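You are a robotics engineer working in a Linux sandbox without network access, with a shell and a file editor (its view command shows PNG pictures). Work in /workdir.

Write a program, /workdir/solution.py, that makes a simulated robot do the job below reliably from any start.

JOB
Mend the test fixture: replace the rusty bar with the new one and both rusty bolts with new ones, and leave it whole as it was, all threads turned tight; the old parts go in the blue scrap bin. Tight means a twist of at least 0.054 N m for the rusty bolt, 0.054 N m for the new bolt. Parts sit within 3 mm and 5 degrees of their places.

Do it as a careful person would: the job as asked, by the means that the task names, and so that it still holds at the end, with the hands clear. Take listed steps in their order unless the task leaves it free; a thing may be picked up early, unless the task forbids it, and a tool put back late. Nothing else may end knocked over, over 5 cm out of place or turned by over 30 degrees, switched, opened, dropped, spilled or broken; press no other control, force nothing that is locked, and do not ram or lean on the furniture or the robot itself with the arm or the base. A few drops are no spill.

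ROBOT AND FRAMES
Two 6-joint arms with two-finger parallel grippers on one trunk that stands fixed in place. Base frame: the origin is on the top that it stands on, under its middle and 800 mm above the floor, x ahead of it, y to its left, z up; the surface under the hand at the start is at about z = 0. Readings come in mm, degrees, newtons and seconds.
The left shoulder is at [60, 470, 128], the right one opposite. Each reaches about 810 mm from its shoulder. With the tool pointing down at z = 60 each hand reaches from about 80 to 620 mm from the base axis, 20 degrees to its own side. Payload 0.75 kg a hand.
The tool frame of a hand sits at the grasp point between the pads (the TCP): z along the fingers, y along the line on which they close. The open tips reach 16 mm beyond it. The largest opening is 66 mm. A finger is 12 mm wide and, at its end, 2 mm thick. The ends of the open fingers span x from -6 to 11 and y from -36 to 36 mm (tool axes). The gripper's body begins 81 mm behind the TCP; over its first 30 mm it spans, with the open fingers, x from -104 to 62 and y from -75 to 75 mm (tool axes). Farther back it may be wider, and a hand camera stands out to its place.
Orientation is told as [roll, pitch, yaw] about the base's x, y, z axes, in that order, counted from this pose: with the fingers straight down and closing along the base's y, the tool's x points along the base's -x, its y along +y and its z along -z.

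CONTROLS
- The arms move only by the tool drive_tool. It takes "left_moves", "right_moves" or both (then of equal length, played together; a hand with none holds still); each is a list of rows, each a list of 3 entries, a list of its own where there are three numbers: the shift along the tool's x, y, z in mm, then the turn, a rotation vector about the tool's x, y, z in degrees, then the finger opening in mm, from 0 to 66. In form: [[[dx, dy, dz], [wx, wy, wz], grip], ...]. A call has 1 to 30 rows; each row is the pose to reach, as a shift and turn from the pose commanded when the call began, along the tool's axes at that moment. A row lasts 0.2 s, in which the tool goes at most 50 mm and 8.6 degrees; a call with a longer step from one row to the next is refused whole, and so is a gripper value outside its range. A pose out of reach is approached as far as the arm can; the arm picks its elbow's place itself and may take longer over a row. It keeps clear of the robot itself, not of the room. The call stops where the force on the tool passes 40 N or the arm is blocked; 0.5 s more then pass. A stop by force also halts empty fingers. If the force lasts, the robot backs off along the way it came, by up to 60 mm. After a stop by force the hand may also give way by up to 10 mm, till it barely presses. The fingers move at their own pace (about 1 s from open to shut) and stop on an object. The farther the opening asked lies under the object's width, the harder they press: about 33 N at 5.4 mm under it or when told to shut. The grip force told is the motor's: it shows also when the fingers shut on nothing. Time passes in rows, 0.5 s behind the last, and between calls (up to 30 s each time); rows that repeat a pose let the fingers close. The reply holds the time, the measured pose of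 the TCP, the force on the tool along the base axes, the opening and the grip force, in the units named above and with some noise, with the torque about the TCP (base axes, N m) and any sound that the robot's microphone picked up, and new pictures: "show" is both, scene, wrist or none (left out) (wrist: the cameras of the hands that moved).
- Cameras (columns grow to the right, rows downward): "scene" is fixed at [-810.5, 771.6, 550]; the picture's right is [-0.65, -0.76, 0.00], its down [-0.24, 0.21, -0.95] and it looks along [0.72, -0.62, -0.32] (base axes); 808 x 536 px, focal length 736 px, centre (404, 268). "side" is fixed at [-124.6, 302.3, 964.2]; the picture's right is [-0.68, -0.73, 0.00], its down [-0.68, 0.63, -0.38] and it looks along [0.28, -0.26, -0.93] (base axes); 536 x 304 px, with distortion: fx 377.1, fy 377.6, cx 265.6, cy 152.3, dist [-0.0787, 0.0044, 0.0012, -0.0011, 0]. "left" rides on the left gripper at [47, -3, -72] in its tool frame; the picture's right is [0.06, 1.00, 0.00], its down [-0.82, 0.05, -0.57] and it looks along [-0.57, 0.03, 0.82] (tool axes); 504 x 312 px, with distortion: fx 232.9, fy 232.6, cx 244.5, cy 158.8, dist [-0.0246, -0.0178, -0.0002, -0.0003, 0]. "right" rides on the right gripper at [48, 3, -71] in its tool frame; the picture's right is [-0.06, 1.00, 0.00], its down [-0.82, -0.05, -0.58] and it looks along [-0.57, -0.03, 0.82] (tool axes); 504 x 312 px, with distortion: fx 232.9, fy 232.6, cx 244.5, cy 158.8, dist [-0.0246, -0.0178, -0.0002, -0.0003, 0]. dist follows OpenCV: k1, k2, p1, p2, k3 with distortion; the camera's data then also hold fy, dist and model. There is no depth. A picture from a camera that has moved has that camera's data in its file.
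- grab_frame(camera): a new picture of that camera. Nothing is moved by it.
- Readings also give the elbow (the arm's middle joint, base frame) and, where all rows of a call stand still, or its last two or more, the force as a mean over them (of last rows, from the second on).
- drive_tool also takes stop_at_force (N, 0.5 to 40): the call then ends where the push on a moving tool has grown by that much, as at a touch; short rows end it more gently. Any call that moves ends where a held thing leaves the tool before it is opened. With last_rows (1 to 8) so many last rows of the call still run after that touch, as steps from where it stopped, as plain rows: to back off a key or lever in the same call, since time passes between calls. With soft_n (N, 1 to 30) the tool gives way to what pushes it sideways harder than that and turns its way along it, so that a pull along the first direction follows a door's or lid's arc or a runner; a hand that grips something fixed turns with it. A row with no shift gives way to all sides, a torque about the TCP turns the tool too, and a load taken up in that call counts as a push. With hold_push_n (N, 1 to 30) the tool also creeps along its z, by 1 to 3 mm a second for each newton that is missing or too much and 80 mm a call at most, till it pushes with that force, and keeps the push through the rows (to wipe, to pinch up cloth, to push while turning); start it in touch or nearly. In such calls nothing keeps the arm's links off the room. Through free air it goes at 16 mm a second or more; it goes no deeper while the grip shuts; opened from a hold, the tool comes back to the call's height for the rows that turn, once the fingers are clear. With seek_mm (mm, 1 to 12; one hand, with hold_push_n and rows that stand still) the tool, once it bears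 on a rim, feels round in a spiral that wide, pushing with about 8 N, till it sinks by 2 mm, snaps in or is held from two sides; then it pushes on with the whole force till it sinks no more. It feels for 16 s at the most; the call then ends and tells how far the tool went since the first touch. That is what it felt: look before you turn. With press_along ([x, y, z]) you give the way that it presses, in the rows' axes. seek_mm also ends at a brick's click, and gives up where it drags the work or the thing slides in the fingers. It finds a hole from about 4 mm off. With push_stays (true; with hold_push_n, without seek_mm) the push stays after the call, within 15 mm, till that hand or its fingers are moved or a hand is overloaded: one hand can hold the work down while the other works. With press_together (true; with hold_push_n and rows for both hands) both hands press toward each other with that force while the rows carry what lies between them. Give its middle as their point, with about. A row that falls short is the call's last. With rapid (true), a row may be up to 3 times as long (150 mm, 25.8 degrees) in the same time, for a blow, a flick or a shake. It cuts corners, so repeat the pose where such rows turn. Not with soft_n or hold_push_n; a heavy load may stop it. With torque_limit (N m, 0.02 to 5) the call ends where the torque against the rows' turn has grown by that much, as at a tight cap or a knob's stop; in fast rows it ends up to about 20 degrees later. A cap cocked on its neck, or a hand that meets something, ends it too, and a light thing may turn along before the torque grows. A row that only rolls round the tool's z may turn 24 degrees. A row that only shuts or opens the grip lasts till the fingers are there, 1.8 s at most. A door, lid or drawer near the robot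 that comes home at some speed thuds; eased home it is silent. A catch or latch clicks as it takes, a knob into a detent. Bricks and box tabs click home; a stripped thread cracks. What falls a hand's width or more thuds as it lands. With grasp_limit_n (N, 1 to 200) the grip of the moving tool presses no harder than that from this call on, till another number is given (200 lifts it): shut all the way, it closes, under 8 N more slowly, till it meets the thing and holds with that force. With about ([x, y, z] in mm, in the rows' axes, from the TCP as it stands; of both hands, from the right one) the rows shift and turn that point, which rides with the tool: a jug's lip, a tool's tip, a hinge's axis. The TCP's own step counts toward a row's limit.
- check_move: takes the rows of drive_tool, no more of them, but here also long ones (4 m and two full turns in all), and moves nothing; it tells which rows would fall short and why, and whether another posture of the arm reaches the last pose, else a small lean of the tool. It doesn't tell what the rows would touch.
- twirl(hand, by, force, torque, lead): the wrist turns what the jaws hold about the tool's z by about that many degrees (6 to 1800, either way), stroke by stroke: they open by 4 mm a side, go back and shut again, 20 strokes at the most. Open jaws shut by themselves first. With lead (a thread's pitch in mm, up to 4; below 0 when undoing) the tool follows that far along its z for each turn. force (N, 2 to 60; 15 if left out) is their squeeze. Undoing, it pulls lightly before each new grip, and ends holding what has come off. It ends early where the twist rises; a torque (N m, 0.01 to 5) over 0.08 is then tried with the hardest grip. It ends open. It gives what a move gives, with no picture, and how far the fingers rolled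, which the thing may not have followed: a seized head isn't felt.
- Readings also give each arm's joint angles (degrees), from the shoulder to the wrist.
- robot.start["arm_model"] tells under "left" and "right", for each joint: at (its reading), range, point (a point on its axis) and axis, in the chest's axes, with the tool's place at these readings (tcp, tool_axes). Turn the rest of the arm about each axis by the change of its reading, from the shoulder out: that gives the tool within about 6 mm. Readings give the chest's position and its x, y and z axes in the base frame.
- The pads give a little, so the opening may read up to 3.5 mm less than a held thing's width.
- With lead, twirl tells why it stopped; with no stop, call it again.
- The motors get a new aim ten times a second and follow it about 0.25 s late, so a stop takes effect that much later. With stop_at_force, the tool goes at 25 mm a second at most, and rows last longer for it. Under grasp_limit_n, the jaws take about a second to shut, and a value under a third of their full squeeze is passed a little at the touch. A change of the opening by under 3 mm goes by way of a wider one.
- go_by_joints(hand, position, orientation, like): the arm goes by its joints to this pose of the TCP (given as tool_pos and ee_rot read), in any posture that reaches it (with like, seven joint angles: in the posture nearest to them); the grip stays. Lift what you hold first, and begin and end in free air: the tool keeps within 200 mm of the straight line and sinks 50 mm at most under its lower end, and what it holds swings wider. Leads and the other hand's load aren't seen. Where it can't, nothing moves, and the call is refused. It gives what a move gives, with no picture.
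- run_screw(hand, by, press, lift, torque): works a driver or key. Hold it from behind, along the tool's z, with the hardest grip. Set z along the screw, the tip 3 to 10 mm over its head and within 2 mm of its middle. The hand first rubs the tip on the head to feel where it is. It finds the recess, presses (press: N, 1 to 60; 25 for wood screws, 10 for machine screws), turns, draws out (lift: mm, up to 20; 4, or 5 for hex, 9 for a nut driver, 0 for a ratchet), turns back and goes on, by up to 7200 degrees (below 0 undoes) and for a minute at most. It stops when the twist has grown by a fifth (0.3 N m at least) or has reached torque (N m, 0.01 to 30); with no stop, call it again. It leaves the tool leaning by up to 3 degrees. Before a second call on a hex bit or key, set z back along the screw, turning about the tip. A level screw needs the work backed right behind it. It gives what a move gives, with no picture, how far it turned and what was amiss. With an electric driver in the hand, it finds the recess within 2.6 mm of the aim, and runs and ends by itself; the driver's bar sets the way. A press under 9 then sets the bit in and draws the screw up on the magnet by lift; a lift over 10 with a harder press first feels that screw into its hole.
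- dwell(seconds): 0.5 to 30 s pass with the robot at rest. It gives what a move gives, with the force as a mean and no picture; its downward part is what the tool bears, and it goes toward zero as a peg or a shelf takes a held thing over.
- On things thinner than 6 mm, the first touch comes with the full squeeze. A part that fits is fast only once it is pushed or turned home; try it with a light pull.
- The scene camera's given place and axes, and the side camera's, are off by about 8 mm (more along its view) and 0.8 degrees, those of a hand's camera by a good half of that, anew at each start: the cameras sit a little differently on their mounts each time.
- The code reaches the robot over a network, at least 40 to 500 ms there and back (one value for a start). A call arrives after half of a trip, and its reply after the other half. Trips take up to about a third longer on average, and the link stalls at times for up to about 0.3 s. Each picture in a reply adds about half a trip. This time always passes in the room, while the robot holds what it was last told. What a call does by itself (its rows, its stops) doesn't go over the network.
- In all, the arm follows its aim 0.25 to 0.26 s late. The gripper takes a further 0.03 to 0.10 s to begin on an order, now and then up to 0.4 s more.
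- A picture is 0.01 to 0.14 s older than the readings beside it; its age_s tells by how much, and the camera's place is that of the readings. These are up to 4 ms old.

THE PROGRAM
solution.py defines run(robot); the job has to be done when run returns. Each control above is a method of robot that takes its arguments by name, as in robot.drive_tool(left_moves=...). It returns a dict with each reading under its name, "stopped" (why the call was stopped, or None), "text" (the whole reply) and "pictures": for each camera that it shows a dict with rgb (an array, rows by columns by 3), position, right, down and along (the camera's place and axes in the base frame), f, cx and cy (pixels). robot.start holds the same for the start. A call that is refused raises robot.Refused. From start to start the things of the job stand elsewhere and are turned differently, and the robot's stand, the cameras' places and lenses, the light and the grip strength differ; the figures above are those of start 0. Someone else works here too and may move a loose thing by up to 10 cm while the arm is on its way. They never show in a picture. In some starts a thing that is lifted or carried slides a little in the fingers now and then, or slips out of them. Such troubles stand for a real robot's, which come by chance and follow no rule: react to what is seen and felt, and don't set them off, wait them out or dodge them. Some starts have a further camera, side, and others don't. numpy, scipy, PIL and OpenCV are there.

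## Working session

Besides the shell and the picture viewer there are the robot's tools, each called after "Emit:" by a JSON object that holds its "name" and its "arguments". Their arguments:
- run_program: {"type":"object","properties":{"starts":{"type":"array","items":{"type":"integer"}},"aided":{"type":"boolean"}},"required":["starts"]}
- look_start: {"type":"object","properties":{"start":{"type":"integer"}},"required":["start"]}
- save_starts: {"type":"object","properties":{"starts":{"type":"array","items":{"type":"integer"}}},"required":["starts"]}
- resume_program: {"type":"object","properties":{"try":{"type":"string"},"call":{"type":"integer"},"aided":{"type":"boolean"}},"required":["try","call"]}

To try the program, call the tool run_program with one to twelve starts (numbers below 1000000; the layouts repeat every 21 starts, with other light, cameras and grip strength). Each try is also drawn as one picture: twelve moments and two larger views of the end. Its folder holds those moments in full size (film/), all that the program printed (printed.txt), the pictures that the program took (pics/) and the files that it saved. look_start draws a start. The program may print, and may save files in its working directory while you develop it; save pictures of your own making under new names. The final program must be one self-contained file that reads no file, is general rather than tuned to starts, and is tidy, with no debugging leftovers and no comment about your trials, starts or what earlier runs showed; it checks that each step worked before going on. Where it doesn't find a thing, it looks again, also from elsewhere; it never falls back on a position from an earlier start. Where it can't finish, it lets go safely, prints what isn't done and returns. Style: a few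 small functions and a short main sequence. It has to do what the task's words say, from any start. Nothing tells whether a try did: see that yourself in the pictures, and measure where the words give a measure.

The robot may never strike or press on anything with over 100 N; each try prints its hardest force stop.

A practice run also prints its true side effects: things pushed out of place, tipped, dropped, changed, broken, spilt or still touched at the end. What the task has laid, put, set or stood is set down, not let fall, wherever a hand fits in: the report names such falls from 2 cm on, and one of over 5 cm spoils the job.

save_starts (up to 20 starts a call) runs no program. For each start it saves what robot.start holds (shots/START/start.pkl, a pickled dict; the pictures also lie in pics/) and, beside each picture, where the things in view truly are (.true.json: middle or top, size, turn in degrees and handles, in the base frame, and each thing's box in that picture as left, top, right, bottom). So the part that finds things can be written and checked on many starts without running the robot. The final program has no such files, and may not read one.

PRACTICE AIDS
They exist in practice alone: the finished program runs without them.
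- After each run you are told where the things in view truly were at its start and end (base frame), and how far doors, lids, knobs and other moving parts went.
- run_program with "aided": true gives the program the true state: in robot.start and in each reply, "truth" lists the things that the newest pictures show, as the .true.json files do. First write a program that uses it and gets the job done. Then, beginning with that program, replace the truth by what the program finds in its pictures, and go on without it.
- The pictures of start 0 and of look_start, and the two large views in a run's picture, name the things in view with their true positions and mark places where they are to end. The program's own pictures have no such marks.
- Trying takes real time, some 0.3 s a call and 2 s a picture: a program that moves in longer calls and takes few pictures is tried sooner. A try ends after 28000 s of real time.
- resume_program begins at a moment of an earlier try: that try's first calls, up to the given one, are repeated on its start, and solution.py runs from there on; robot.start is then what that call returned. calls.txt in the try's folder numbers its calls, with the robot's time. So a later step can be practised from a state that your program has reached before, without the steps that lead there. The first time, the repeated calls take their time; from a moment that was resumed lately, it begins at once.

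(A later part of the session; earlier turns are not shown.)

```bash
cd /workdir && cat src/c_view.py src/d_belief.py
```

```text
# ---------------------------------------------------------------- pictures

# How the colour changes from inside a kind of piece to outside it (weights of R, G, B).
LOOKS = {"dark": (0.33, 0.33, 0.33), "socket": (0.33, 0.33, 0.33), "insert": (-0.33, -0.33, -0.33),
         "rust": (-2.0, 2.0, 0.0), "brass": (-0.5, -0.7, 1.2), "blue": (0.4, 0.4, -0.8),
         "steel": (0.0, 0.0, 0.0)}


def told_camera(picture):
    axes = np.array([picture[k] for k in ("right", "down", "along")]).T
    return pose(picture["position"], Rotation.from_matrix(axes).as_matrix())


class View:
    """A picture with its lens; place(change) gives its camera's pose as its owner is corrected."""

    def __init__(self, picture, owner, place):
        self.rgb, self.owner, self.place = picture["rgb"].astype(np.float32), owner, place
        self.focal = np.array([picture["f"], picture.get("fy", picture["f"])])
        self.centre = np.array([picture["cx"], picture["cy"]])
        self.dist = np.array(picture.get("dist", np.zeros(5)), float)
        self.hide([])

    @property
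    def camera(self):
        return self.place(np.zeros(6))

    def pixels(self, X, camera=None):
        camera = self.camera if camera is None else camera
        local = (X - camera[:3, 3]) @ camera[:3, :3]
        xy = local[..., :2] / np.maximum(local[..., 2:], 1.0)
        r2 = np.minimum((xy ** 2).sum(-1, keepdims=True), 2.0)
        return xy * (1 + r2 * (self.dist[0] + r2 * self.dist[1])) * self.focal + self.centre

    def rays(self, pixels):
        xy = seen = (np.asarray(pixels, float) - self.centre) / self.focal
        for _ in range(6):
            r2 = (xy ** 2).sum(-1, keepdims=True)
            xy = seen / (1 + r2 * (self.dist[0] + r2 * self.dist[1]))
        return np.concatenate([xy, np.ones_like(r2)], -1) @ self.camera[:3, :3].T

    def on_level(self, pixels, z):
        rays, eye = self.rays(pixels), self.camera[:3, 3]
        return eye + rays * (z - eye[2]) / np.minimum(rays[..., 2:], -1e-3)

    def at(self, image, pixels):
        u = np.clip(pixels + 0.5, 0, np.array(self.clear.shape[::-1]) - 1).astype(int)
        return image[u[..., 1], u[..., 0]]

    def mask(self, solids, camera=None, grow=0):
        mask = np.zeros_like(self.clear)
        for solid in solids:
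            corners = np.clip(self.pixels(solid.points, camera), -5000, 5000)
            cv2.fillConvexPoly(mask, cv2.convexHull(np.round(corners).astype(np.int32)), 1)
        return cv2.dilate(mask, np.ones((2 * grow + 1,) * 2, np.uint8))

    def hide(self, solids, camera=None):
        """Marks all of the picture as clear but its border and these pieces."""
        self.clear = np.pad(np.ones(np.subtract(self.rgb.shape[:2], 4), np.uint8), 2)
        self.clear &= 1 - self.mask(solids, camera, 3)

    def tint(self, kind):
        return self.tints.get(kind, self.clear)

    def tints(self):
        """How well each pixel has the colour of each kind of piece, from 0 to 1."""
        r, g, b = np.log((cv2.GaussianBlur(self.rgb, (0, 0), 0.7) + 8) / (self.owner.white + 8)).transpose(2, 0, 1)
        red, yellow, light = r - g, g - b, (r + g + b) / 3
        rust = ramp(red, 0.18, 0.36) * ramp(red - 0.6 * yellow, 0, 0.15)
        brass = ramp(yellow, 0.15, 0.4) * ramp(red - 0.6 * yellow, 0.1, -0.05)
        blue = ramp(-yellow, 0.3, 0.6)
        return {"rust": rust, "brass": brass, "blue": blue,
                "dark": np.maximum.reduce([ramp(light, -0.9, -1.3) * (1 - blue), rust, brass])}

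    def gain(self):
        """How much a step of colour counts at each pixel: more in the shade."""
        return 110 / (cv2.GaussianBlur(self.rgb, (0, 0), 1.5).mean(-1) + 35)

    def slopes(self):
        """Colour slopes: [row, column, colour, (right, down)]."""
        soft = cv2.GaussianBlur(self.rgb, (0, 0), 0.8)
        return np.stack([cv2.Sobel(soft, -1, 1, 0), cv2.Sobel(soft, -1, 0, 1)], -1) * self.gain[..., None, None] / 8


def evenly(normals):
    """Weights for the points of an outline by which each direction counts about the same."""
    return 1 / (np.exp(6 * (normals @ normals.T - 1)).sum(1) + 0.03 * len(normals))


class Outline:
    """The visible outline of a thing's pieces, as a camera placed in the thing's frame sees it."""

    def __init__(self, solids, view, camera, among=()):
        eye, every = camera[:3, 3], [*solids, *among]
        rims = [solid.rim(eye, 1.25 if solid.kind == "socket" else 2.5) for solid in solids]
        X, along, out = (np.concatenate(part) for part in zip(*rims))
        piece = np.repeat(np.arange(len(solids)), [len(rim[0]) for rim in rims])
        kinds = np.array([solid.kind for solid in every] + ["nothing"])

        def first_hit(offset):
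            hits = np.array([solid.hit(eye, X + offset * out - eye) for solid in every])
            return np.where(np.isfinite(hits.min(0)), hits.argmin(0), -1), hits.min(0)

        inside, (outside, how_far), beyond = first_hit(-0.3)[0], first_hit(0.3), first_hit(1.2)[0]
        keep = (inside == piece) & (kinds[outside] != kinds[piece]) & (how_far > 0.97)
        keep &= (kinds[beyond] == kinds[outside]) & np.isin(kinds[piece], list(LOOKS))
        self.view, self.X, self.piece, self.kinds = view, X[keep], piece[keep], kinds[piece[keep]]
        self.u, along, out = (view.pixels((X + 0.1 * way)[keep], camera) for way in (0, along, out))
        across = unit(along - self.u + 1e-9)[:, ::-1] * (1, -1)
        self.normal = across * np.sign(((out - self.u) * across).sum(1))[:, None]
        self.look = np.array([LOOKS[kind] for kind in self.kinds]).reshape(-1, 1, 3)

    def contrast(self, change):
        """Strength of colour changes [point, place, colour] in the way each point expects them."""
        return np.where(self.look.any(-1), (change * self.look).sum(-1), np.abs(change).max(-1))

    def belongs(self, u):
        """How well the colour just inside the pixels u[point, place] suits each point's piece."""
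        inside, tints = u - 2 * self.normal[:, None], np.zeros(u.shape[:2])
        for kind in set(self.kinds):
            tints[self.kinds == kind] = self.view.at(self.view.tint(kind), inside[self.kinds == kind])
        return 0.3 + 0.7 * tints

    def match(self, u):
        """How well each point fits the picture at several places u[point, place], from 0 to 1."""
        slopes = self.view.at(self.view.slopes, u)
        across, along = (self.contrast((slopes * way[:, None, None]).sum(-1))
                         for way in (self.normal, self.normal[:, ::-1] * (1, -1)))
        return np.tanh(np.maximum(across - abs(along), 0) / 7) * self.belongs(u) * self.view.at(self.view.clear, u)

    def snap(self, span):
        """Finds the picture's edge within span pixels of each point. A socket is found as a whole."""
        start, reach = self.u.copy(), np.full((len(self.u), 1), span)
        offsets = grid(steps(span, 1), steps(span, 1))[:, :2]
        matches = self.match(self.u[:, None] + offsets) * np.exp(-0.15 * (norm(offsets, axis=1) / span) ** 2)
        for piece in set(self.piece[self.kinds == "socket"]):
            start[self.piece == piece] += offsets[matches[self.piece == piece].sum(0).argmax()]
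            reach[self.piece == piece] = 1
        s = np.arange(-span - 1.5, span + 1.75, 0.5)
        path = (start[:, None] + self.normal[:, None] * s[:, None]).astype(np.float32)
        colours = cv2.remap(self.view.rgb, path, None, cv2.INTER_LINEAR) if len(path) else np.zeros((0, len(s), 3))
        strength, s, path = self.contrast(colours[:, 4:] - colours[:, :-4]), s[3:-3], path[:, 3:-3]
        before, peak, after = strength[:, :-2], strength[:, 1:-1], strength[:, 2:]
        merit = peak * (peak >= np.maximum(before, after)) * self.belongs(path) * self.view.at(self.view.gain, path)
        best = np.arange(len(path)), (merit * np.exp(-0.5 * (s / reach) ** 2)).argmax(1)
        between = np.clip((before - after) / np.minimum(before - 2 * peak + after, -1e-6), -1, 1)
        self.edge = start + self.normal * (s + 0.25 * between)[best][:, None]
        self.seen = self.view.at(self.view.clear, self.u) * self.view.at(self.view.clear, self.edge) > 0
        self.weight = self.seen * ramp(merit[best], 4, 20)
        return self

    def misfit(self, camera):
        return ((self.view.pixels(self.X, camera) - self.edge) * self.normal).sum(1) * self.weight
# ---------------------------------------------------------------- estimation

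class Body:
    """A thing with its pose: in the room, or in the frame of the arm or the other thing that carries it."""

    def __init__(self, name, solids, T, carrier):
        self.name, self.solids, self.pose, self.carrier = name, solids, T, carrier

    def correct(self, change):
        self.pose = nudge(self.pose, change)

    @property
    def place(self):
        return self.carrier.place @ self.pose if self.carrier else self.pose

    def pieces(self, frame=np.eye(4)):
        T = inv(frame) @ self.place
        return [solid.moved(T) for solid in self.solids]

    def camera(self, view, shift=np.zeros(6), change=np.zeros(6)):
        """A picture's camera in this thing's frame, were the thing nudged by shift and the arm's joints by change."""
        if self.carrier is view.owner:
            eye = view.owner.mount
        else:
            eye = inv(self.carrier.place) @ view.camera if self.carrier else view.place(change)
        return inv(nudge(self.pose, shift)) @ eye


class Belief:
    """One Gaussian over the errors of all poses and joint readings, six numbers for each member."""

    def __init__(self):
        self.members, self.cov = [], np.zeros((0, 0))

    def add(self, member, spread):
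        member.slot = len(self.cov) + np.arange(6)
        self.members.append(member)
        self.cov = np.pad(self.cov, (0, 6))
        return self.loosen(member, spread)

    def reset(self, member, T, spread, carrier=None):
        member.pose, member.carrier = T, carrier
        self.cov[member.slot], self.cov[:, member.slot] = 0, 0
        return self.loosen(member, spread)

    def loosen(self, member, spread):
        self.cov[member.slot, member.slot] += np.square(spread) + 1e-6
        return member

    def fit(self, thing, view, solids, among, shifts):
        """Lays the outline of a thing's pieces on a picture's edges, beginning with the best of these nudges of it.

        Gives the share of the outline that fits, its length in points, and a function that adopts the result."""
        outline = Outline(solids, view, thing.camera(view, shifts.mean(0)), among)
        places = np.stack([view.pixels(outline.X, thing.camera(view, shift)) for shift in shifts], 1)
        shift = shifts[(outline.match(places).sum(0) * (1 - 0.004 * norm(shifts - shifts.mean(0), axis=1))).argmax()]
        slots = np.r_[thing.slot, view.owner.slot]
        root = np.linalg.cholesky(self.cov[np.ix_(slots, slots)])
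        z = np.linalg.solve(root, np.r_[shift, np.zeros(6)])

        def camera(z):
            return thing.camera(view, *np.split(root @ z, 2))

        for span in (5, 3, 2, 2):
            outline = Outline(solids, view, camera(z), among).snap(span)
            trust = min(1.0, 60 / max(1, outline.weight.sum())) / (0.2 * span) ** 2
            for _ in range(3):
                misfit = outline.misfit(camera(z))
                J = np.array([outline.misfit(camera(z + 1e-3 * e)) - misfit for e in np.eye(12)]) / 1e-3
                weighted = J * trust / (1 + (misfit * 4 / span) ** 2)
                information = weighted @ J.T + np.eye(12)
                z = z - np.linalg.solve(information, weighted @ misfit + z)

        def adopt():
            gain = self.cov[:, slots] @ inv(root).T
            self.cov -= gain @ (np.eye(12) - inv(information)) @ gain.T
            for member in self.members:
                member.correct(gain[member.slot] @ z)

        good = (outline.weight > 0.25) & (abs(outline.misfit(camera(z))) < 0.9 * outline.weight)
        counts = evenly(outline.normal) * outline.seen
        return SimpleNamespace(share=counts @ good / (counts.sum() + 0.2), length=outline.seen.sum(), adopt=adopt,
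                               pose=nudge(thing.pose, root[:6] @ z), surprise=norm(z))
```

```bash
cd /workdir && cat src/e_arm.py src/f_plan.py
```

```text
# ---------------------------------------------------------------- the arms

class Miss(Exception):
    """A step has not worked out."""


class Lag:
    """Learns how far each joint trails its command: by an offset of the whole command, by a drift of its own,
    by its sag under load, and by its friction."""

    def __init__(self):
        self.value = np.r_[np.zeros(12), 0, 0.8, 0.45, 0, 0.1, 0, np.ones(6)]
        self.cov = np.diag(np.repeat([3.8, 0.6, 0.01, 0.35, 0.25], [3, 3, 6, 6, 6]) ** 2)

    @staticmethod
    def terms(T, J, sense):
        lever, load = np.eye(6), J[2] / 8
        lever[:3, 3:] = np.radians(np.cross(np.eye(3), T[:3, 3] - (150, 0, 150)).T)
        friction = [0.09, 0.11, 0.35, 0.13, 0.14, 0.15] + abs(load) * [0, 0.58, 0.1, 0, 0, 0]
        return np.c_[np.linalg.solve(J, lever), np.eye(6), np.diag(load), np.diag(sense * friction)]

    def learn(self, T, J, sense, lag, moved, pace):
        self.cov[6:12, 6:12] += np.eye(6) * (0.03 ** 2 + 1e-5 * abs(moved).sum())
        self.cov[18:, 18:] += np.diag(0.03 ** 2 + 2e-4 * abs(moved))
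        used = sense != 0
        H, noise = self.terms(T, J, sense)[used], np.hypot(0.12, 0.02 * np.minimum(pace, 6))[used]
        gain = self.cov @ H.T @ inv(H @ self.cov @ H.T + np.diag(noise ** 2))
        self.value += gain @ np.clip(lag[used] - H @ self.value, -0.8, 0.8)
        self.value[18:] = np.clip(self.value[18:], 0.5, 2)
        self.cov -= gain @ H @ self.cov

    def restart(self, spread):
        """After a stop the command is where the tool is, to within so many mm."""
        self.value[:12], self.cov[:12], self.cov[:, :12] = 0, 0, 0
        self.cov[:6, :6] = np.diag(np.repeat([spread, spread / 5], 3) ** 2)


class Arm:
    """One arm. It is steered in joint angles, so that each joint's offset and friction can be made up for."""

    JOINTS = [0, 1, 3, 4, 5, 6]

    def __init__(self, robot, side, belief):
        self.robot, self.side, self.belief = robot, side, belief
        self.sign = 1 if side == "left" else -1
        model, chest = robot.start["arm_model"][side], np.array(robot.start["chest position"])
        self.axes, self.points, self.zero, self.limits = (
            np.array(model[key], float)[self.JOINTS] for key in ("axis", "point", "at", "range"))
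        self.points += chest
        self.zero_pose = pose(model["tcp"] + chest, Rotation.from_matrix(np.transpose(model["tool_axes"])).as_matrix())
        self.lag, self.offsets, self.white = Lag(), np.array([0, -0.85, 0.8, 0, 0, 0]), None
        belief.add(self, [1.0, 0.5, 0.5, 2.5, 1.3, 3.0])
        self.read(robot.start)
        self.command, self.grip = self.q.copy(), min(66, self.opening)
        self.mount = inv(self.fk(self.q)[0]) @ told_camera(robot.start["pictures"][side])

    def correct(self, change):
        self.offsets = self.offsets + change

    @property
    def place(self):
        return self.fk(self.q + self.offsets)[0]

    def fk(self, q):
        """The tool's pose at these joint angles, and its Jacobian."""
        T, axes, points = np.eye(4), [], []
        for axis, point, angle in zip(unit(self.axes), self.points, q - self.zero):
            axes.append(T[:3, :3] @ axis)
            points.append(apply(T, point))
            R = rot(axis * angle)
            T = T @ pose(point - R @ point, R)
        T = T @ self.zero_pose
        return T, np.c_[np.radians(np.cross(axes, T[:3, 3] - np.array(points))), axes].T

    def ik(self, target, q):
        """Joint angles near q that give this pose; None where there are none."""
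        for _ in range(40):
            T, J = self.fk(q)
            step = np.linalg.solve(J.T @ J + 1e-4 * np.eye(6), J.T @ gap(target, T))
            q = q + step * min(1, 20 / (abs(step).max() + 1e-9))
            if abs(step).max() < 1e-3:
                return wrap(q)

    def read(self, reply):
        """Takes in a reply's readings; the joint angles are made to agree with the tool's pose, which is read finer."""
        self.reply = reply
        position, angles, joints, self.opening, force, torque = (reply[f"{self.side}_{key}"] for key in (
            "tool_pos", "ee_rot", "joint angles", "opening", "contact_force", "torque"))
        read = pose(position, Rotation.from_euler("xyz", angles, degrees=True).as_matrix() @ DOWN_POSE)
        q = np.array(joints)[self.JOINTS]
        T, J = self.fk(q)
        weighted = J.T * np.repeat([0.06, 0.25], 3)
        self.q = q + np.linalg.solve(weighted @ J + np.eye(6), weighted @ gap(read, T))
        self.force, self.torque = np.array(force), np.array(torque)

    def drive(self, moves, **options):
        """Plays moves of the tool from the pose last commanded. Gives the reason of a stop, or an empty text."""
        rows = [[T[:3, 3].round(3).tolist(), np.round(turn, 3).tolist(), float(self.grip)] for T, turn in moves]
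        self.read(self.robot.drive_tool(**{self.side + "_moves": rows}, **options))
        stop = self.reply["stopped"] or "out of reach" * ("out of reach" in self.reply["text"])
        if stop:
            self.command = self.q.copy()
            self.lag.restart(1 if self.reply["stopped"] else 4)
        return stop

    def send(self, path, **options):
        """Commands these joint angles, one set for each row."""
        for first in range(0, len(path), 30):
            moves = [inv(self.fk(self.command)[0]) @ self.fk(q)[0] for q in path[first:first + 30]]
            stop = self.drive([(T, rotvec(T)) for T in moves], **options)
            if stop:
                return stop
            self.command = np.array(path[first:first + 30][-1])
        return ""

    def reach(self, target):
        """Joint angles for a pose that keep away from the joints' ends and the awkward postures, or None."""
        q = self.ik(target, np.array([60.0, 0, 90, 0, 80, 0]))
        if q is not None and (abs(q - self.limits.mean(1)) < np.ptp(self.limits, axis=1) / 2 - 5).all():
            return q if q[1] > -52 and q[2] > 38 and q[4] > 20 and abs(q[3]) < 110 else None

    def line(self, target, speed, bow=0):
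        """Joint angles, one set for each row, that take the tool to a pose: straight, or bowed away from the trunk."""
        start, goal = self.q + self.offsets, self.reach(target)
        goal = self.ik(target, start) if goal is None else goal
        if goal is None:
            raise Miss(f"the {self.side} arm does not reach that far")
        rates = [self.fk(start + (goal - start) * share)[1] @ (goal - start) for share in (0, 0.5, 1)]
        count = np.ceil(max(max((norm(v[:3]) + 2 * bow) / (0.2 * speed), norm(v[3:]) / 6.5) for v in rates) + 1e-6)
        path = []
        for share in np.arange(1, count + 1) / count:
            q = start + (goal - start) * share
            point = self.place[:3, 3] * (1 - share) + target[:3, 3] * share + (bow * np.sin(np.pi * share), 0, 0)
            straight = self.ik(pose(point, self.fk(q)[0][:3, :3]), q)
            path.append(q if straight is None else straight)
        return np.array(path) - self.offsets

    def follow(self, path, learn=True, **options):
        """Moves through these joint angles, leading each joint by its lag, and ends with no strain in the joints."""
        start, turned, sense, rows = self.q, self.q, np.zeros(6), []
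        for q in path:
            moving = abs(q - turned) > 0.04
            sense, turned = np.where(moving, np.sign(q - turned), sense), np.where(moving, q, turned)
            rows.append(np.where(sense, q + Lag.terms(*self.fk(q), sense) @ self.lag.value, self.command))
        at_rest = np.where(sense, q + Lag.terms(*self.fk(q), 0 * sense) @ self.lag.value, self.command)
        stop = self.send(rows + rows[-1:] * 2 + [at_rest], **options)
        moved = self.q - start
        self.belief.loosen(self, np.sqrt(abs(moved)) * 0.02 + [0.01, 0.03, 0.03, 0.08, 0.08, 0.08])
        if learn and not stop:
            self.lag.learn(*self.fk(q), sense, rows[-1] - self.q, moved, abs(moved) / len(path))
        return stop

    def go(self, target, speed=160, learn=True, **options):
        return self.follow(self.line(target, speed), learn, **options)

    def settle(self, target, within=1.0, speed=60):
        """Goes to a pose and, with the three large joints, makes up for what its position is off."""
        stop = self.go(target, speed)
        for _ in range(3):
            miss = gap(target, self.place)[:3]
            if stop or norm(miss / within) < 1:
                break
            stop = self.follow([self.q + np.r_[np.linalg.solve(self.fk(self.q)[1][:3, :3], 0.8 * miss), 0, 0, 0]])
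        return stop

    def set_grip(self, opening, force=200):
        self.grip = opening
        self.send([self.command], grasp_limit_n=force)
        return self.opening

    def roll(self, angle, **options):
        """Turns the tool about its own axis, once the fingers are where they are told to be."""
        turns = np.linspace(0, angle, int(abs(angle) / 22.5 + 1.999))
        stop = self.drive([(np.eye(4), (0, 0, turn)) for turn in turns], **options)
        if not stop:
            self.command = self.ik(self.fk(self.command)[0] @ flat(0, 0, 0, angle), self.q)
        return stop

    def look(self):
        q = self.q
        view = View(self.robot.grab_frame(camera=self.side)["pictures"][self.side], self,
                    lambda change: self.fk(q + self.offsets + change)[0] @ self.mount)
        view.hide(fingers(self.opening), self.mount)
        return view

    def calibrate(self, views):
        """Finds where the camera truly sits on the hand, by the open fingers, and how it shows the bench's colour."""
        colours = np.concatenate([view.rgb[view.mask([WORK_AREA]) & view.clear > 0] for view in views])
        colours = colours[colours[:, 0] > 0.8 * colours[:, 2]]
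        self.white = np.median(colours[colours[:, 1] > np.percentile(colours[:, 1], 35)], 0)
        view, parts = copy.copy(views[0]), fingers(66)
        view.rgb, view.clear = np.max([view.rgb for view in views], 0), np.ones_like(view.clear)
        ends = self.belief.add(Body("fingers", parts[:2], np.eye(4), self), [4, 4, 4, 0.5, 0.5, 0.5])
        shifts = grid(steps(13, 1), steps(13, 1), steps(8, 4))
        self.mount = inv(self.belief.fit(ends, view, parts[:2], parts[2:], shifts).pose) @ self.mount
        for view in views:
            view.hide(fingers(66), self.mount)
# ---------------------------------------------------------------- the bench as seen from above

CELL = 1.5
CELLS = np.stack(np.meshgrid(np.arange(-130, 330, CELL), np.arange(-460, 440, CELL)), -1)


def from_above(views, z, evidence, hidden=()):
    """Joins what the pictures tell about each cell at height z; the nearer pictures count more.

    evidence(view, lay) gives that for one picture, where lay(image) lays an image of it out on the cells."""
    X, total, weights = np.dstack([CELLS, np.full(CELLS.shape[:2], z)]), 0, 0.03
    for view in views:
        pixels = view.pixels(X).astype(np.float32)

        def lay(image):
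            return cv2.remap(np.float32(image), pixels, None, cv2.INTER_LINEAR)

        weight = lay(view.clear > view.mask([*TRUNK, *hidden], grow=3)) * (300 / norm(X - view.camera[:3, 3], axis=-1)) ** 5
        total, weights = total + weight * evidence(view, lay), weights + weight
    return np.float32(total / weights)


def stencil(solids, yaw, size=121):
    """The cells that these pieces cover when turned by yaw."""
    covered = np.zeros((size, size), np.uint8)
    for solid in solids:
        corners = (solid.points @ rot((0, 0, yaw)).T)[:, :2] / CELL + size // 2
        cv2.fillConvexPoly(covered, cv2.convexHull(np.round(corners).astype(np.int32)), 1)
    return covered


def peaks(scores, yaws, count, apart):
    """The best places on the bench in a stack of score maps, one map for each yaw."""
    best, found = np.max(scores, 0), []
    for _ in range(count):
        cell = np.unravel_index(best.argmax(), best.shape)
        found.append(flat(*CELLS[cell], 0, yaws[np.argmax([score[cell] for score in scores])]))
        best[norm(CELLS - CELLS[cell], axis=-1) < apart] = -1
    return found


def by_colour(views, layers, yaws, count, hidden=()):
    """Places where a thing's colours are seen. Each layer is a kind, its height and its pieces."""
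    scores = np.zeros((len(yaws), *CELLS.shape[:2]), np.float32)
    for kind, height, solids in layers:
        plan = from_above(views, height, lambda view, lay: 2 * lay(view.tint(kind)) - 1, hidden)
        for score, yaw in zip(scores, yaws):
            inside = stencil(solids, yaw)
            around = cv2.dilate(inside, np.ones((13, 13))) - inside
            score += cv2.filter2D(plan, -1, inside / inside.sum() - around / around.sum())
    return peaks(scores, yaws, count, 40)


def oriented_edges(view, lay):
    """How strong an edge runs through each cell, for twelve ways across it."""
    r, g, b = np.log(lay(view.rgb) + 12).transpose(2, 0, 1)
    image = cv2.GaussianBlur(np.dstack([g, 2.5 * (b - r)]), (0, 0), 0.8)
    dx, dy = cv2.Sobel(image, -1, 1, 0), cv2.Sobel(image, -1, 0, 1)
    strength = np.array([abs(dx * np.cos(a) + dy * np.sin(a)).max(-1) for a in np.radians(np.arange(0, 180, 15, dtype=np.float32))])
    return np.clip((strength - np.roll(strength, 6, 0) * 1.5) / (strength + 0.15), -0.3, 1)


def by_edges(views, solids, rest, yaws, count, hidden):
    """Places where edges are seen all round the outline that these pieces have from above when posed as rest."""
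    edges, scores = from_above(views, rest[2, 3], oriented_edges, hidden), []
    for yaw in yaws:
        covered = cv2.GaussianBlur(np.float32(stencil([solid.moved(rest) for solid in solids], yaw, 61)), (0, 0), 1.2)
        dx, dy = cv2.Sobel(covered, -1, 1, 0), cv2.Sobel(covered, -1, 0, 1)
        rim, way = np.float32(abs(covered - 0.5) < 0.25), np.round(np.degrees(np.arctan2(dy, dx)) / 15) % 12
        rim[rim > 0] = evenly(unit(np.c_[dx[rim > 0], dy[rim > 0]]))
        scores.append(sum(cv2.filter2D(edges[k], -1, rim * (way == k)) for k in range(12)) / rim.sum())
    return [T @ rest for T in peaks(scores, yaws, count, 20)]


def nearest(views, place, count):
    """The nearest of the pictures that have this place in clear view."""
    views = sorted(views, key=lambda view: (-int(view.at(view.clear, view.pixels(place[:3, 3]))), norm(gap(view.camera, place)[:3])))
    return views[:count]


def support(views, solids, among, guess):
    """How well all pictures together show these pieces near a guess of their pose, and where they show them best."""
    shifts = grid(steps(6, 1.5), steps(6, 1.5), steps(2, 2))[:, :3]
    pieces, total, length = [solid.moved(guess) for solid in solids], 0, 3
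    for view in nearest(views, guess, 6):
        outline = Outline(pieces, view, view.camera, among)
        weights = evenly(outline.normal) * (300 / norm(gap(view.camera, guess)[:3])) ** 3
        total += weights @ outline.match(view.pixels(outline.X[:, None] + shifts))
        length += weights @ view.at(view.clear, outline.u)
    return total.max() / length, pose(shifts[total.argmax()]) @ guess
```

```bash
cd /workdir && cat src/g_bench.py src/g_find.py
```

```text
# ---------------------------------------------------------------- the bench and what is on it

CARRY_HEIGHT = 160
LEVEL = np.array([1, 1, 0.02, 0.02, 0.02, 1])
UNKNOWN = pose((0, 0, -1000))


def looking_at(arm, point, R, distance, aside=0):
    """The tool's pose, turned as R, that shows a point from that far: between open fingers, or beside shut ones."""
    way = (rot((0, -12 if aside else -24, 0)) @ rot((aside, 0, 0)))[:, 2]
    return pose(point - R @ (arm.mount[:3, 3] + distance * way), R)


def crowding(poses, opening, obstacles):
    """A cost for how near the hand comes to these pieces at these poses."""
    parts, cost = hand(opening), 0
    wire = np.concatenate([part.wire() for part in parts])
    for T, obstacle in itertools.product(poses, obstacles):
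        corners = apply(inv(T), obstacle.points)
        depth = max(obstacle.depth(apply(T, wire)).max(), *(part.depth(corners).max() for part in parts))
        cost += max(0, depth + 10) ** 2 * (0.2 if obstacle.kind in ("bench", "far side") else 1)
    return cost


class Bench:
    def __init__(self, robot):
        self.belief, self.things, self.blanks, self.busy, self.surveys = Belief(), [], [], None, 0
        self.arms = self.left, self.right = [Arm(robot, side, self.belief) for side in ("left", "right")]
        self.fixture = self.add("test fixture", FIXTURE, np.eye(4))
        self.bin = self.add("scrap bin", BIN)
        self.old_bar = self.add("rusty bar", bar_shape("rust"), SEAT, self.fixture)
        self.new_bar = self.add("new bar", bar_shape("brass"))
        self.old_bolts = [self.add("rusty bolt", bolt_shape("rust"), flat(0, y, HOME, 0), self.fixture) for y in HOLES]
        self.new_bolts = [self.add("new bolt", bolt_shape("steel")) for _ in HOLES]

    def add(self, name, solids, T=UNKNOWN, carrier=None):
        self.things.append(self.belief.add(Body(name, solids, T, carrier), np.zeros(6)))
        return self.things[-1]

    def load(self, carrier):
        return [thing for thing in self.things if thing.carrier is carrier]

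    @property
    def bars(self):
        """The bar that is on the fixture, if any."""
        return [thing for thing in self.load(self.fixture) if "bar" in thing.name]

    def strain(self, arm, T, opening, but=None):
        """A cost for having the tool at this pose: for the arm's posture and for what the hand comes near."""
        q = arm.reach(T)
        if q is None:
            return np.inf
        obstacles = SURROUNDINGS + [wall.moved(self.bin.place) for wall in BIN_WALLS]
        obstacles += [piece for thing in self.things if thing not in (but, self.bin) and thing.carrier not in self.arms
                      for piece in thing.pieces() if piece.kind not in ("socket", "insert")]
        return crowding([T], opening, obstacles) + 0.2 * abs(q[5]) + 0.3 * abs(q[3]) + max(0, 70 - q[2])

    def travel(self, arm, target):
        """Brings an arm to a pose by way of the carrying height, round the trunk, with the other arm out of its way."""
        if self.busy not in (None, arm):
            self.park(self.busy)
        self.busy, way = arm, gap(target, arm.place)
        far = norm(way[:2]) > 30 or norm(way[3:]) > 40
        lifts = [raised(T, CARRY_HEIGHT - T[2, 3]) for T in (arm.place, target) if far and T[2, 3] < CARRY_HEIGHT - 5]
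        for goal in lifts + [target]:
            for bow in (0, 40, 80):
                path = arm.line(goal, 160, bow)
                if crowding([arm.fk(q + arm.offsets)[0] for q in path[2:-2]], arm.grip, TRUNK) < 10:
                    break
            check(arm.follow(path))

    def park(self, arm):
        self.travel(arm, pose((160, 320 * arm.sign, 230), facing(0)))
        self.busy = None

    def view(self, arm, point, turns, distance):
        """Takes a picture of a point with the tool turned in one of these ways; the first ones are preferred."""
        arm.grip = 0 if self.load(arm) else 66
        options = [looking_at(arm, point, R, distance, aside) for R in turns for aside in ((0,) if arm.grip else (-27, 27))]
        costs = [self.strain(arm, T, arm.grip) + 25 * k for k, T in enumerate(options)]
        if min(costs) > 900:
            raise Miss("there is no room for a look")
        self.travel(arm, options[np.argmin(costs)])
        return arm.look()

    def fit(self, thing, view, shifts, together=()):
        """Fits a thing to a picture, together with these things on it; all others only hide parts of it."""
        own = [thing, *together]
        near = [other for other in self.things if other not in own and norm(gap(other.place, thing.place)[:3]) < 220]
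        solids, among = ([piece for other in group for piece in other.pieces(thing.place)] for group in (own, near))
        return self.belief.fit(thing, view, solids, among, shifts)

    def measure(self, thing, view, spread, shifts, least=0.45):
        """Corrects a thing's pose from a picture. False if it isn't seen near where it was thought to be."""
        fit = self.fit(self.belief.loosen(thing, spread), view, shifts)
        if fit.share > least:
            fit.adopt()
        return fit.share > least


def check(stop):
    if stop:
        raise Miss(stop)
# ---------------------------------------------------------------- finding things

STANDING = flat(0, 0, TIP, 0)
LYING = pose((0, 0, 8.6), rot((0, -96, 0)))


def upright(place):
    return place[2, 2] > 0.8


def likely_places(thing, views, hidden):
    """Guesses of a loose thing's pose from the plan of the bench."""
    kind, half_turn = thing.solids[0].kind, np.arange(0, 180, 10)
    if "bin" in thing.name:
        return [T @ flat(0, 0, 0, yaw) for T in by_colour(views, [(kind, 60, BIN)], half_turn, 1) for yaw in (0, 180)]
    if "bar" in thing.name:
        return [T @ pose((0, 0, BAR_HALF + lift), rot((0, roll, 0)))
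                for T in by_colour(views, [(kind, 18, thing.solids[:1])], half_turn, 2, hidden)
                for lift, roll in ((0, 0), (4, 0), (8, 0), (5, -22), (5, 22))]
    return (by_edges(views, thing.solids, STANDING, (0, 30), 8, hidden)
            + by_edges(views, thing.solids, raised(STANDING, 8), (0, 30), 5, hidden)
            + by_edges(views, thing.solids, LYING, np.arange(0, 360, 15), 7, hidden))


def freedom(thing):
    """How far a loose thing's pose may be from a guess of it."""
    if "bin" in thing.name:
        return 4 * LEVEL
    if "bar" in thing.name:
        return np.array([2, 2, 1.5, 2.5, 2.5, 3])
    return np.array([2, 2, 1, 0.2, 0.2, 8] if upright(thing.place) else [2, 2, 1, 6, 6, 6])


def locate(bench, thing, views, placed):
    """Finds a loose thing in the pictures of a survey, among the things that are placed already."""
    hidden = [piece for other in placed for piece in other.pieces()]

    def judged(guess):
        score, place = support(views, thing.solids, hidden, guess)
        blanks = sum(norm(place[:2, 3] - blank) < 20 for blank in bench.blanks)
        tilt = angle_between(place[:3, 2], UP)
        return score - 0.2 * ramp(place[0, 3], 240, 300) - 0.15 * blanks - 0.04 * ramp(tilt, 0, 25), place

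    best = max(map(judged, likely_places(thing, views, hidden)), key=lambda option: option[0])
    turns = [(0, 0, 5), (6, 0, 0), (0, 9, 0), (0, 0, 2.5), (6, 0, 0), (0, 5, 0), (3, 0, 0)]
    for turn in turns if "bar" in thing.name else [(0, 0, 15), (0, 0, 7)] if upright(best[1]) else []:
        options = [judged(best[1] @ pose(R=rot(np.multiply(turn, way)))) for way in (-1, 1)]
        best = max([best, *options], key=lambda option: option[0])
    thing.pose = best[1]
    bench.belief.reset(thing, thing.pose, freedom(thing))


def find_fixture(bench, views):
    """Finds the fixture in one arm's pictures, which also tells how far that arm's readings are off."""
    fixture, fits = bench.fixture, []
    layers = [("dark", 50, FIXTURE[1:2])] + [(bar.solids[0].kind, 70, bar.solids[:1]) for bar in bench.bars]
    for view in views[-2:]:
        for T in by_colour([view], layers, np.arange(-90, 90, 6), 2):
            shift = np.r_[gap(T, fixture.pose)[:5] * (1, 1, 0, 0, 0), wrap(heading(T[:3, 0]) - heading(fixture.pose[:3, 0]), 180)]
            fits.append((bench.fit(fixture, view, shift + around(12, steps(6, 3)), bench.bars), view))
    fit, first = max(fits, key=lambda pair: pair[0].share * min(pair[0].length, 150) * (pair[0].pose[0, 3] < 240))
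    if fit.share < 0.5:
        raise Miss("the fixture is not to be seen")
    fit.adopt()
    for view in views[::-1]:
        fit = bench.fit(fixture, view, around(3), bench.bars)
        if view is not first and fit.share > 0.5:
            fit.adopt()


def survey(bench):
    """Looks the bench over with each free hand, from other places each time, and finds all that stands on it."""
    x, z = ((130, 230), (170, 210), (115, 260))[bench.surveys % 3]
    bench.surveys += 1
    bench.belief.loosen(bench.fixture, [100, 100, 0, 0, 0, 30])
    views = []
    for arm in bench.arms:
        if not bench.load(arm):
            arm.grip = 66
            for y in (350, 280, 210, 140, 70):
                bench.travel(arm, pose((x, y * arm.sign, z), facing(-90 * arm.sign)))
                views.append(arm.look())
            if arm.white is None:
                arm.calibrate(views[-5:])
            find_fixture(bench, views[-5:])
    placed = [bench.fixture, *bench.load(bench.fixture)]
    for thing in bench.things:
        if thing.carrier is None and thing is not bench.fixture:
            locate(bench, thing, views, placed)
            placed.append(thing)


def measure_fixture(bench, view, together):
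    """Corrects the fixture's pose from a picture; it may have been pushed since it was last seen."""
    for spread, shifts in ((0.4, around(3)), (8, around(13.5, steps(6, 3)))):
        fit = bench.fit(bench.belief.loosen(bench.fixture, spread * LEVEL), view, shifts, together)
        if fit.share > 0.5 and fit.surprise < 5:
            return fit.adopt()
    raise Miss("the fixture is not where it was")


def inspect(bench, arm):
    """Looks along the fixture and measures it, and how its bar lies on it."""
    turns = [facing(-90 * arm.sign, pitch) for pitch in (0, 20, 35)]
    view = bench.view(arm, apply(bench.fixture.place, (0, 0, 50)), turns, 215)
    measure_fixture(bench, view, [])
    for bar in bench.bars:
        if not bench.measure(bar, view, 1.5 * LEVEL, around(4.5)):
            raise Miss(f"the {bar.name} is not seen on its seat")
```

```bash
cd /workdir && cat src/h_job.py src/i_bolts.py src/j_main.py
```

```text
# ---------------------------------------------------------------- picking and placing

def width(thing):
    return 17 if "bolt" in thing.name else 26


def grasps(thing):
    """The tool's poses, in the thing's frame, by which it can be held; each with a cost."""
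    if "bar" in thing.name:
        options = [(yaw, pitch, cost) for yaw in (-90, 90) for pitch, cost in ((25, 0), (0, 10), (45, 40), (-20, 40))]
    elif upright(thing.place):
        options = [(yaw, pitch, cost) for yaw in range(0, 360, 60) for pitch, cost in ((25, 0), (0, 80), (45, 60))]
    else:
        options = [(heading(-thing.place[2, :2]), pitch, cost) for pitch, cost in ((52, 0), (40, 20), (65, 30), (84, 60))]
    return [(pose(R=facing(yaw, pitch)) @ pose(-PAD), cost) for yaw, pitch, cost in options]


def best_place(bench, arm, thing, held, places):
    """The cost of the place for a held thing that suits the arm best, and which of these places that is."""
    costs = [bench.strain(arm, place @ inv(held), width(thing) + 8, thing) for place in places]
    return min(costs), np.argmin(costs)


def plan_grasp(bench, thing, places, arms):
    """The arm and the grasp that suit best both for picking a thing up and for bringing it to one of these places."""
    options = [(cost + bench.strain(arm, thing.place @ grasp, width(thing) + 16, thing), arm, grasp)
               for arm in arms for grasp, cost in grasps(thing)]
    best = 1500, None, None
    for cost, arm, grasp in sorted(options, key=lambda option: option[0]):
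        if cost < best[0]:
            cost += best_place(bench, arm, thing, inv(grasp), places)[0]
            best = min(best, (cost, arm, grasp), key=lambda option: option[0])
    if best[1] is None:
        bench.blanks.append(thing.place[:2, 3])
        raise Miss(f"there is no room to take hold of the {thing.name}")
    return best[1:]


def observe(bench, thing, view):
    if thing.carrier is bench.fixture:
        measure_fixture(bench, view, bench.bars)
    elif not bench.measure(thing, view, freedom(thing), around(9)):
        bench.blanks.append(thing.place[:2, 3])
        raise Miss(f"the {thing.name} is not where it was seen")


def holds(arm, thing):
    return -4 < arm.opening - width(thing) < 3.5


def take(bench, arm, thing, held, height):
    """Shuts the fingers on a thing that lies between them as held says, and lifts it."""
    arm.set_grip(0)
    if not holds(arm, thing):
        raise Miss(f"the fingers have not closed on the {thing.name}")
    bench.belief.reset(thing, nudge(held, np.r_[0, -held[1, 3], 0, 0, 0, 0]), [1.5, 0.3, 1.5, 1, 3, 1.5], arm)
    check(arm.go(raised(arm.place, height), speed=50, learn=False))


def measure_held(bench, thing, view):
    """Finds how a thing lies in the fingers; it may have slid."""
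    slides = (0.4, grid(x=steps(2, 1), z=steps(2, 1))), (5, grid(x=steps(9, 1.5), z=steps(9, 1.5), pitch=steps(18, 6)))
    for spread, shifts in slides:
        fit = bench.fit(bench.belief.loosen(thing, np.multiply([1, 0.05, 1, 0.2, 2, 0.2], spread)), view, shifts)
        if holds(thing.carrier, thing) and fit.share > 0.5 and fit.surprise < 5:
            return fit.adopt()
    raise Miss(f"the {thing.name} is not seen in the fingers")


def pick(bench, thing, places):
    arm, grasp = plan_grasp(bench, thing, places, bench.arms)
    if thing.carrier is bench.fixture:
        inspect(bench, arm)
    else:
        R = (thing.place @ grasp)[:3, :3]
        turns = [R] + [facing(heading(-R[:, 0]) + turn) for turn in (0, -45, 45, -90, 90)]
        observe(bench, thing, bench.view(arm, thing.place[:3, 3], turns, 170))
        arm, grasp = plan_grasp(bench, thing, places, [arm])
    arm.grip = 50
    bench.travel(arm, raised(thing.place @ grasp, 28))
    observe(bench, thing, arm.look())
    arm.set_grip(width(thing) + 16)
    check(arm.settle(thing.place @ grasp, 1.3))
    take(bench, arm, thing, pose((inv(arm.place) @ thing.place)[:3, 3], grasp[:3, :3].T), 35)


def let_go(bench, thing, by, carrier, T):
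    """Opens the fingers by so much and draws the hand up, leaving the thing at T on its new carrier."""
    arm = thing.carrier
    if not holds(arm, thing):
        raise Miss(f"the {thing.name} has left the fingers")
    arm.set_grip(width(thing) + by)
    bench.belief.reset(thing, T, np.zeros(6), carrier)
    arm.go(raised(arm.place, 30), speed=80, learn=False)


def set_down(bench, thing, places, carrier):
    """Lowers a held thing onto the best of these places and lets it go."""
    arm = thing.carrier
    place = places[best_place(bench, arm, thing, thing.pose, places)[1]]
    tool = place @ inv(thing.pose)
    bench.travel(arm, raised(tool, 125))
    check(arm.go(raised(tool, 12), speed=80, learn=False))
    arm.go(tool, speed=30, learn=False)
    let_go(bench, thing, 6, carrier, inv(carrier.place) @ place if carrier else place)
    arm.go(raised(arm.place, 90))


def bin_places(bench, thing):
    """Places on the floor of the bin: the bolts stand at its low front, the bar lies along its middle."""
    if "bar" in thing.name:
        return [bench.bin.place @ flat(0, 8, 3 + BAR_HALF, yaw) for yaw in (0, 180)]
    x = -28 if thing is bench.old_bolts[0] else 28
    return [bench.bin.place @ flat(x, -38, 3 + TIP, yaw) for yaw in range(0, 360, 30)]


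def view_bin(bench, arm):
    """Measures the bin. Gives the picture."""
    turns = [facing(yaw) for yaw in (90, 45, 0, -45, -90)]
    view = bench.view(arm, apply(bench.bin.place, (0, 0, 40)), turns, 260)
    if not bench.measure(bench.bin, view, 3 * LEVEL, around(9, steps(4, 4))):
        raise Miss("the bin is not where it was")
    return view


def scrap(bench, thing):
    """Takes a rusty part off the fixture, or from where it has fallen, and sets it down in the bin."""
    if thing.carrier is bench.fixture and "bolt" in thing.name:
        unscrew(bench, thing)
    elif thing.carrier in (None, bench.fixture):
        pick(bench, thing, bin_places(bench, thing))
    if thing.carrier in bench.arms:
        arm = thing.carrier
        measure_held(bench, thing, view_bin(bench, arm))
        set_down(bench, thing, bin_places(bench, thing), bench.bin)
        view = arm.look()
        if (view.tint("rust") * view.mask(bench.bin.pieces()) * view.clear).sum() < 40:
            thing.carrier = None
            raise Miss(f"the {thing.name} is not seen in the bin")


def seats(bench):
    return [bench.fixture.place @ SEAT @ flat(0, 0, 0, yaw) for yaw in (0, 180)]


def off_seat(bar):
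    """How far the bar's ends are from the middle of their seat, across it or along it."""
    ends = np.array([(0, y, 0) for y in HOLES])
    return abs(apply(inv(SEAT) @ bar.pose, ends) - ends)[:, :2].max()


def lay_bar(bench, bar):
    arm = bar.carrier
    way = best_place(bench, arm, bar, bar.pose, seats(bench))[1]

    def tool(height):
        return raised(seats(bench)[way], height) @ inv(bar.pose)

    if norm(gap(arm.place, tool(35))[:3]) > 15:
        view = bench.view(arm, apply(bench.fixture.place, (0, 0, 50)), [tool(0)[:3, :3]], 200)
        measure_held(bench, bar, view)
        measure_fixture(bench, view, [])
    bench.travel(arm, tool(22))
    measure_held(bench, bar, arm.look())
    check(arm.settle(tool(7), (0.7, 0.7, 2), 40))
    check(arm.go(tool(-2), speed=20, learn=False))
    let_go(bench, bar, 12, bench.fixture, SEAT)


def fit_bar(bench, bar):
    """Lays the new bar on its seat, and again until it is seen from both ends to lie between the lips."""
    for _ in range(5):
        if bar.carrier not in bench.arms:
            pick(bench, bar, seats(bench))
        arms = sorted(bench.arms, key=lambda arm: arm is not bar.carrier)
        lay_bar(bench, bar)
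        for arm in arms:
            inspect(bench, arm)
            if off_seat(bar) > 1.8:
                break
        else:
            return
    raise Miss("the new bar does not lie on its seat")
# ---------------------------------------------------------------- bolts

TAPS = [(0, 0), (0, 0), (1.2, 0), (-1.2, 0), (0, 1.2), (0, -1.2), (2.2, 0), (-2.2, 0), (1.2, 1.2), (-1.2, -1.2)]


def hole_at(bench, hole, height):
    """The point on the axis of one of the bar's holes at this height over the fixture's foot."""
    return apply(bench.bars[0].place, (0, hole, height - SEAT[2, 3]))


def over_head(bench, bolt, yaw, height=0, centred=False):
    """The tool's pose for turning a bolt: on its axis, or with its head in the middle of the pads."""
    return pose(apply(bench.fixture.place, (*bolt.pose[:2, 3], HOME + height)), facing(yaw)) @ pose((-PAD[0] * centred, 0, -13.5))


def view_head(bench, arm, bolt):
    """Looks at a bolt from just above it, and measures how high a new one stands and how it is turned."""
    arm.grip = 40
    bench.travel(arm, over_head(bench, bolt, 90, 28))
    view = arm.look()
    measure_fixture(bench, view, bench.bars)
    if "new" in bolt.name:
        bench.belief.reset(bolt, flat(*bolt.pose[:2, 3], (HOME + LOOSE) / 2, 0), [0.3, 0.3, 4, 0.3, 0.3, 20], bench.fixture)
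        if not bench.measure(bolt, view, 0, grid(z=steps(6, 0.75), yaw=steps(30, 7.5))):
            raise Miss("the new bolt is not seen in its hole")
    arm.grip = 30


def grip_head(arm, force):
    if not 15.2 < arm.set_grip(0, force) < 20:
        raise Miss("the fingers have not closed on the bolt's head")


def stroke(bench, arm, bolt, sense):
    """Turns a bolt half a turn, in (sense 1) or out (-1). True if it stopped the hand."""
    start, arm.grip = 30 + 90 * sense, 30
    check(arm.roll(wrap(heading(-arm.place[:3, 0]) - 30) + 30 - start))
    target = pose(over_head(bench, bolt, start)[:3, 3], arm.place[:3, :3])
    if norm(gap(target, arm.place)[:3] / (1.5, 1.5, 1.2)) > 1:
        check(arm.settle(target, (1.5, 1.5, 1.2)))
    grip_head(arm, 15)
    stop = arm.roll(180 * sense, torque_limit=0.1 if sense > 0 else 0.4)
    if "torque" not in stop:
        check(stop)
    return bool(stop)


def wrench(bench, arm, bolt, start, end, **options):
    """Turns a bolt slowly, with its head in the middle of the pads. Gives the reason of a stop."""
    check(arm.settle(over_head(bench, bolt, start, centred=True)))
    grip_head(arm, 20)
    stop = arm.go(over_head(bench, bolt, end, centred=True), speed=2, learn=False, **options)
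    arm.set_grip(30)
    return stop


def comes_out(bench, arm, bolt):
    """Pulls lightly at a bolt while undoing it a little more. True if it follows."""
    arm.set_grip(30)
    check(arm.settle(over_head(bench, bolt, 60, 5, True), 1.3))
    grip_head(arm, 12)
    target = over_head(bench, bolt, 90, 13, True)
    if arm.go(target, speed=10, learn=False) or gap(target, arm.place)[2] > 3.5 or not holds(arm, bolt):
        arm.set_grip(30)
        check(arm.go(over_head(bench, bolt, 90)))
        return False
    return True


def unscrew(bench, bolt):
    arm = bench.right
    inspect(bench, arm)
    for strokes in (11, 3, 4):
        view_head(bench, arm, bolt)
        check(wrench(bench, arm, bolt, 60, 120))
        for _ in range(strokes):
            stroke(bench, arm, bolt, -1)
        if comes_out(bench, arm, bolt):
            return take(bench, arm, bolt, pose(PAD, facing(0).T), 50)
    raise Miss("the rusty bolt does not come out")


def over_hole(bench, hole):
    return [pose(hole_at(bench, hole, HOME - HEAD + TIP), rot((0, 0, yaw))) for yaw in range(0, 360, 30)]


def find_hole(bench, bolt, tool):
    """Taps a held bolt down on a hole, looking anew each time, till its tip goes in. Gives the tap that did it."""
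    arm = bolt.carrier
    for tap in TAPS:
        check(arm.go(tool(8), speed=60))
        view = arm.look()
        measure_held(bench, bolt, view)
        measure_fixture(bench, view, bench.bars)
        aside = pose(rot((0, 0, heading(-arm.place[:3, 0]))) @ (*tap, 0))
        check(arm.settle(aside @ tool(3), (0.7, 0.7, 2)))
        check(arm.go(aside @ tool(-6), speed=15, learn=False))
        if gap(arm.place, tool(-6))[2] < 3:
            return aside
        check(arm.go(raised(arm.place, 6), learn=False))
    raise Miss("the new bolt does not go into its hole")


def insert(bench, bolt, hole):
    """Picks a new bolt up and sticks it through the bar, down to the mouth of the thread."""
    if bolt.carrier is None:
        pick(bench, bolt, over_hole(bench, hole))
    if bolt.carrier in bench.arms:
        arm = bolt.carrier
        measure_held(bench, bolt, arm.look())
        way = best_place(bench, arm, bolt, bolt.pose, over_hole(bench, hole))[1]

        def tool(height):
            return raised(over_hole(bench, hole)[way], height) @ inv(bolt.pose)

        bench.travel(arm, tool(35))
        view = arm.look()
        measure_held(bench, bolt, view)
        measure_fixture(bench, view, bench.bars)
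        aside = find_hole(bench, bolt, tool)
        check(arm.go(aside @ tool(-24), speed=25, learn=False))
        let_go(bench, bolt, 12, bench.fixture, flat(0, hole, LOOSE, 0))


def tighten(bench, arm, bolt):
    """Turns a bolt that is down by its flats. True if it stops the hand and is then seen to have stood still."""
    flats = heading(bolt.place[:3, 0])
    start = 100 + wrap(flats - 100, 60)
    stop = wrench(bench, arm, bolt, start, start - 70, torque_limit=0.13)
    view_head(bench, arm, bolt)
    return "torque" in stop and abs(wrap(heading(bolt.place[:3, 0]) - flats, 60)) < 8


def screw(bench, bolt):
    arm, resists = bench.right, False
    inspect(bench, arm)
    view_head(bench, arm, bolt)
    for _ in range(10):
        if resists and bolt.pose[2, 3] < HOME + 1.5:
            if tighten(bench, arm, bolt):
                return
        else:
            check(arm.go(over_head(bench, bolt, 120), speed=60))
            resists = any(stroke(bench, arm, bolt, 1) for _ in range(6))
            arm.set_grip(30)
            check(arm.go(raised(arm.place, 20), learn=False))
            view_head(bench, arm, bolt)
    raise Miss("the new bolt does not get tight")
# ---------------------------------------------------------------- the job

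def withdraw(bench):
    """After a miss: notes what the hands have lost, opens those that are empty and draws them up."""
    for arm in bench.arms:
        for thing in bench.load(arm):
            if not holds(arm, thing):
                in_bin = "rusty" in thing.name and (abs((inv(bench.bin.place) @ thing.place)[:2, 3]) < 45).all()
                bench.belief.reset(thing, UNKNOWN, np.zeros(6), bench.bin if in_bin else None)
        if not bench.load(arm):
            arm.set_grip(max(arm.opening + 6, 30) if arm.opening < 60 else 66)
        if arm.place[2, 3] < CARRY_HEIGHT:
            arm.go(raised(arm.place, CARRY_HEIGHT - arm.place[2, 3]), speed=80, learn=False)


def persist(bench, step, *args):
    """Does a step; after each miss the bench is looked over anew and the step is taken up again. True if it worked."""
    for attempt in range(6):
        try:
            if attempt:
                withdraw(bench)
                if step is not survey:
                    survey(bench)
            step(bench, *args)
            return True
        except (Miss, bench.left.robot.Refused) as miss:
            print(f"Trouble: {miss}.")
    return False


def clear_hands(bench):
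    """Sets down what a hand still holds, on a free part of the bench, and takes both hands away."""
    withdraw(bench)
    for arm in bench.arms:
        for thing in bench.load(arm):
            height = TIP if "bolt" in thing.name else BAR_HALF
            set_down(bench, thing, [flat(x, y * arm.sign, height, yaw) for x in (60, 130, 200) for y in (160, 260, 360)
                                    for yaw in range(0, 360, 90)], None)
        bench.park(arm)


def run(robot):
    bench = Bench(robot)
    bench.busy = bench.right
    job = [("finding the parts", survey)]
    job += [(f"scrapping rusty bolt {k}", scrap, bolt) for k, bolt in enumerate(bench.old_bolts, 1)]
    job += [("scrapping the rusty bar", scrap, bench.old_bar), ("fitting the new bar", fit_bar, bench.new_bar)]
    job += [(f"putting in new bolt {k}", insert, *pair) for k, pair in enumerate(zip(bench.new_bolts, HOLES), 1)]
    job += [(f"tightening new bolt {k}", screw, bolt) for k, bolt in enumerate(bench.new_bolts, 1)]
    while job and persist(bench, *job[0][1:]):
        job.pop(0)
    try:
        clear_hands(bench)
    except (Miss, robot.Refused) as miss:
        print(f"The hands could not be cleared: {miss}.")
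    print("Not done: " + ", ".join(name for name, *_ in job) + "." if job else "The fixture is mended.")
```

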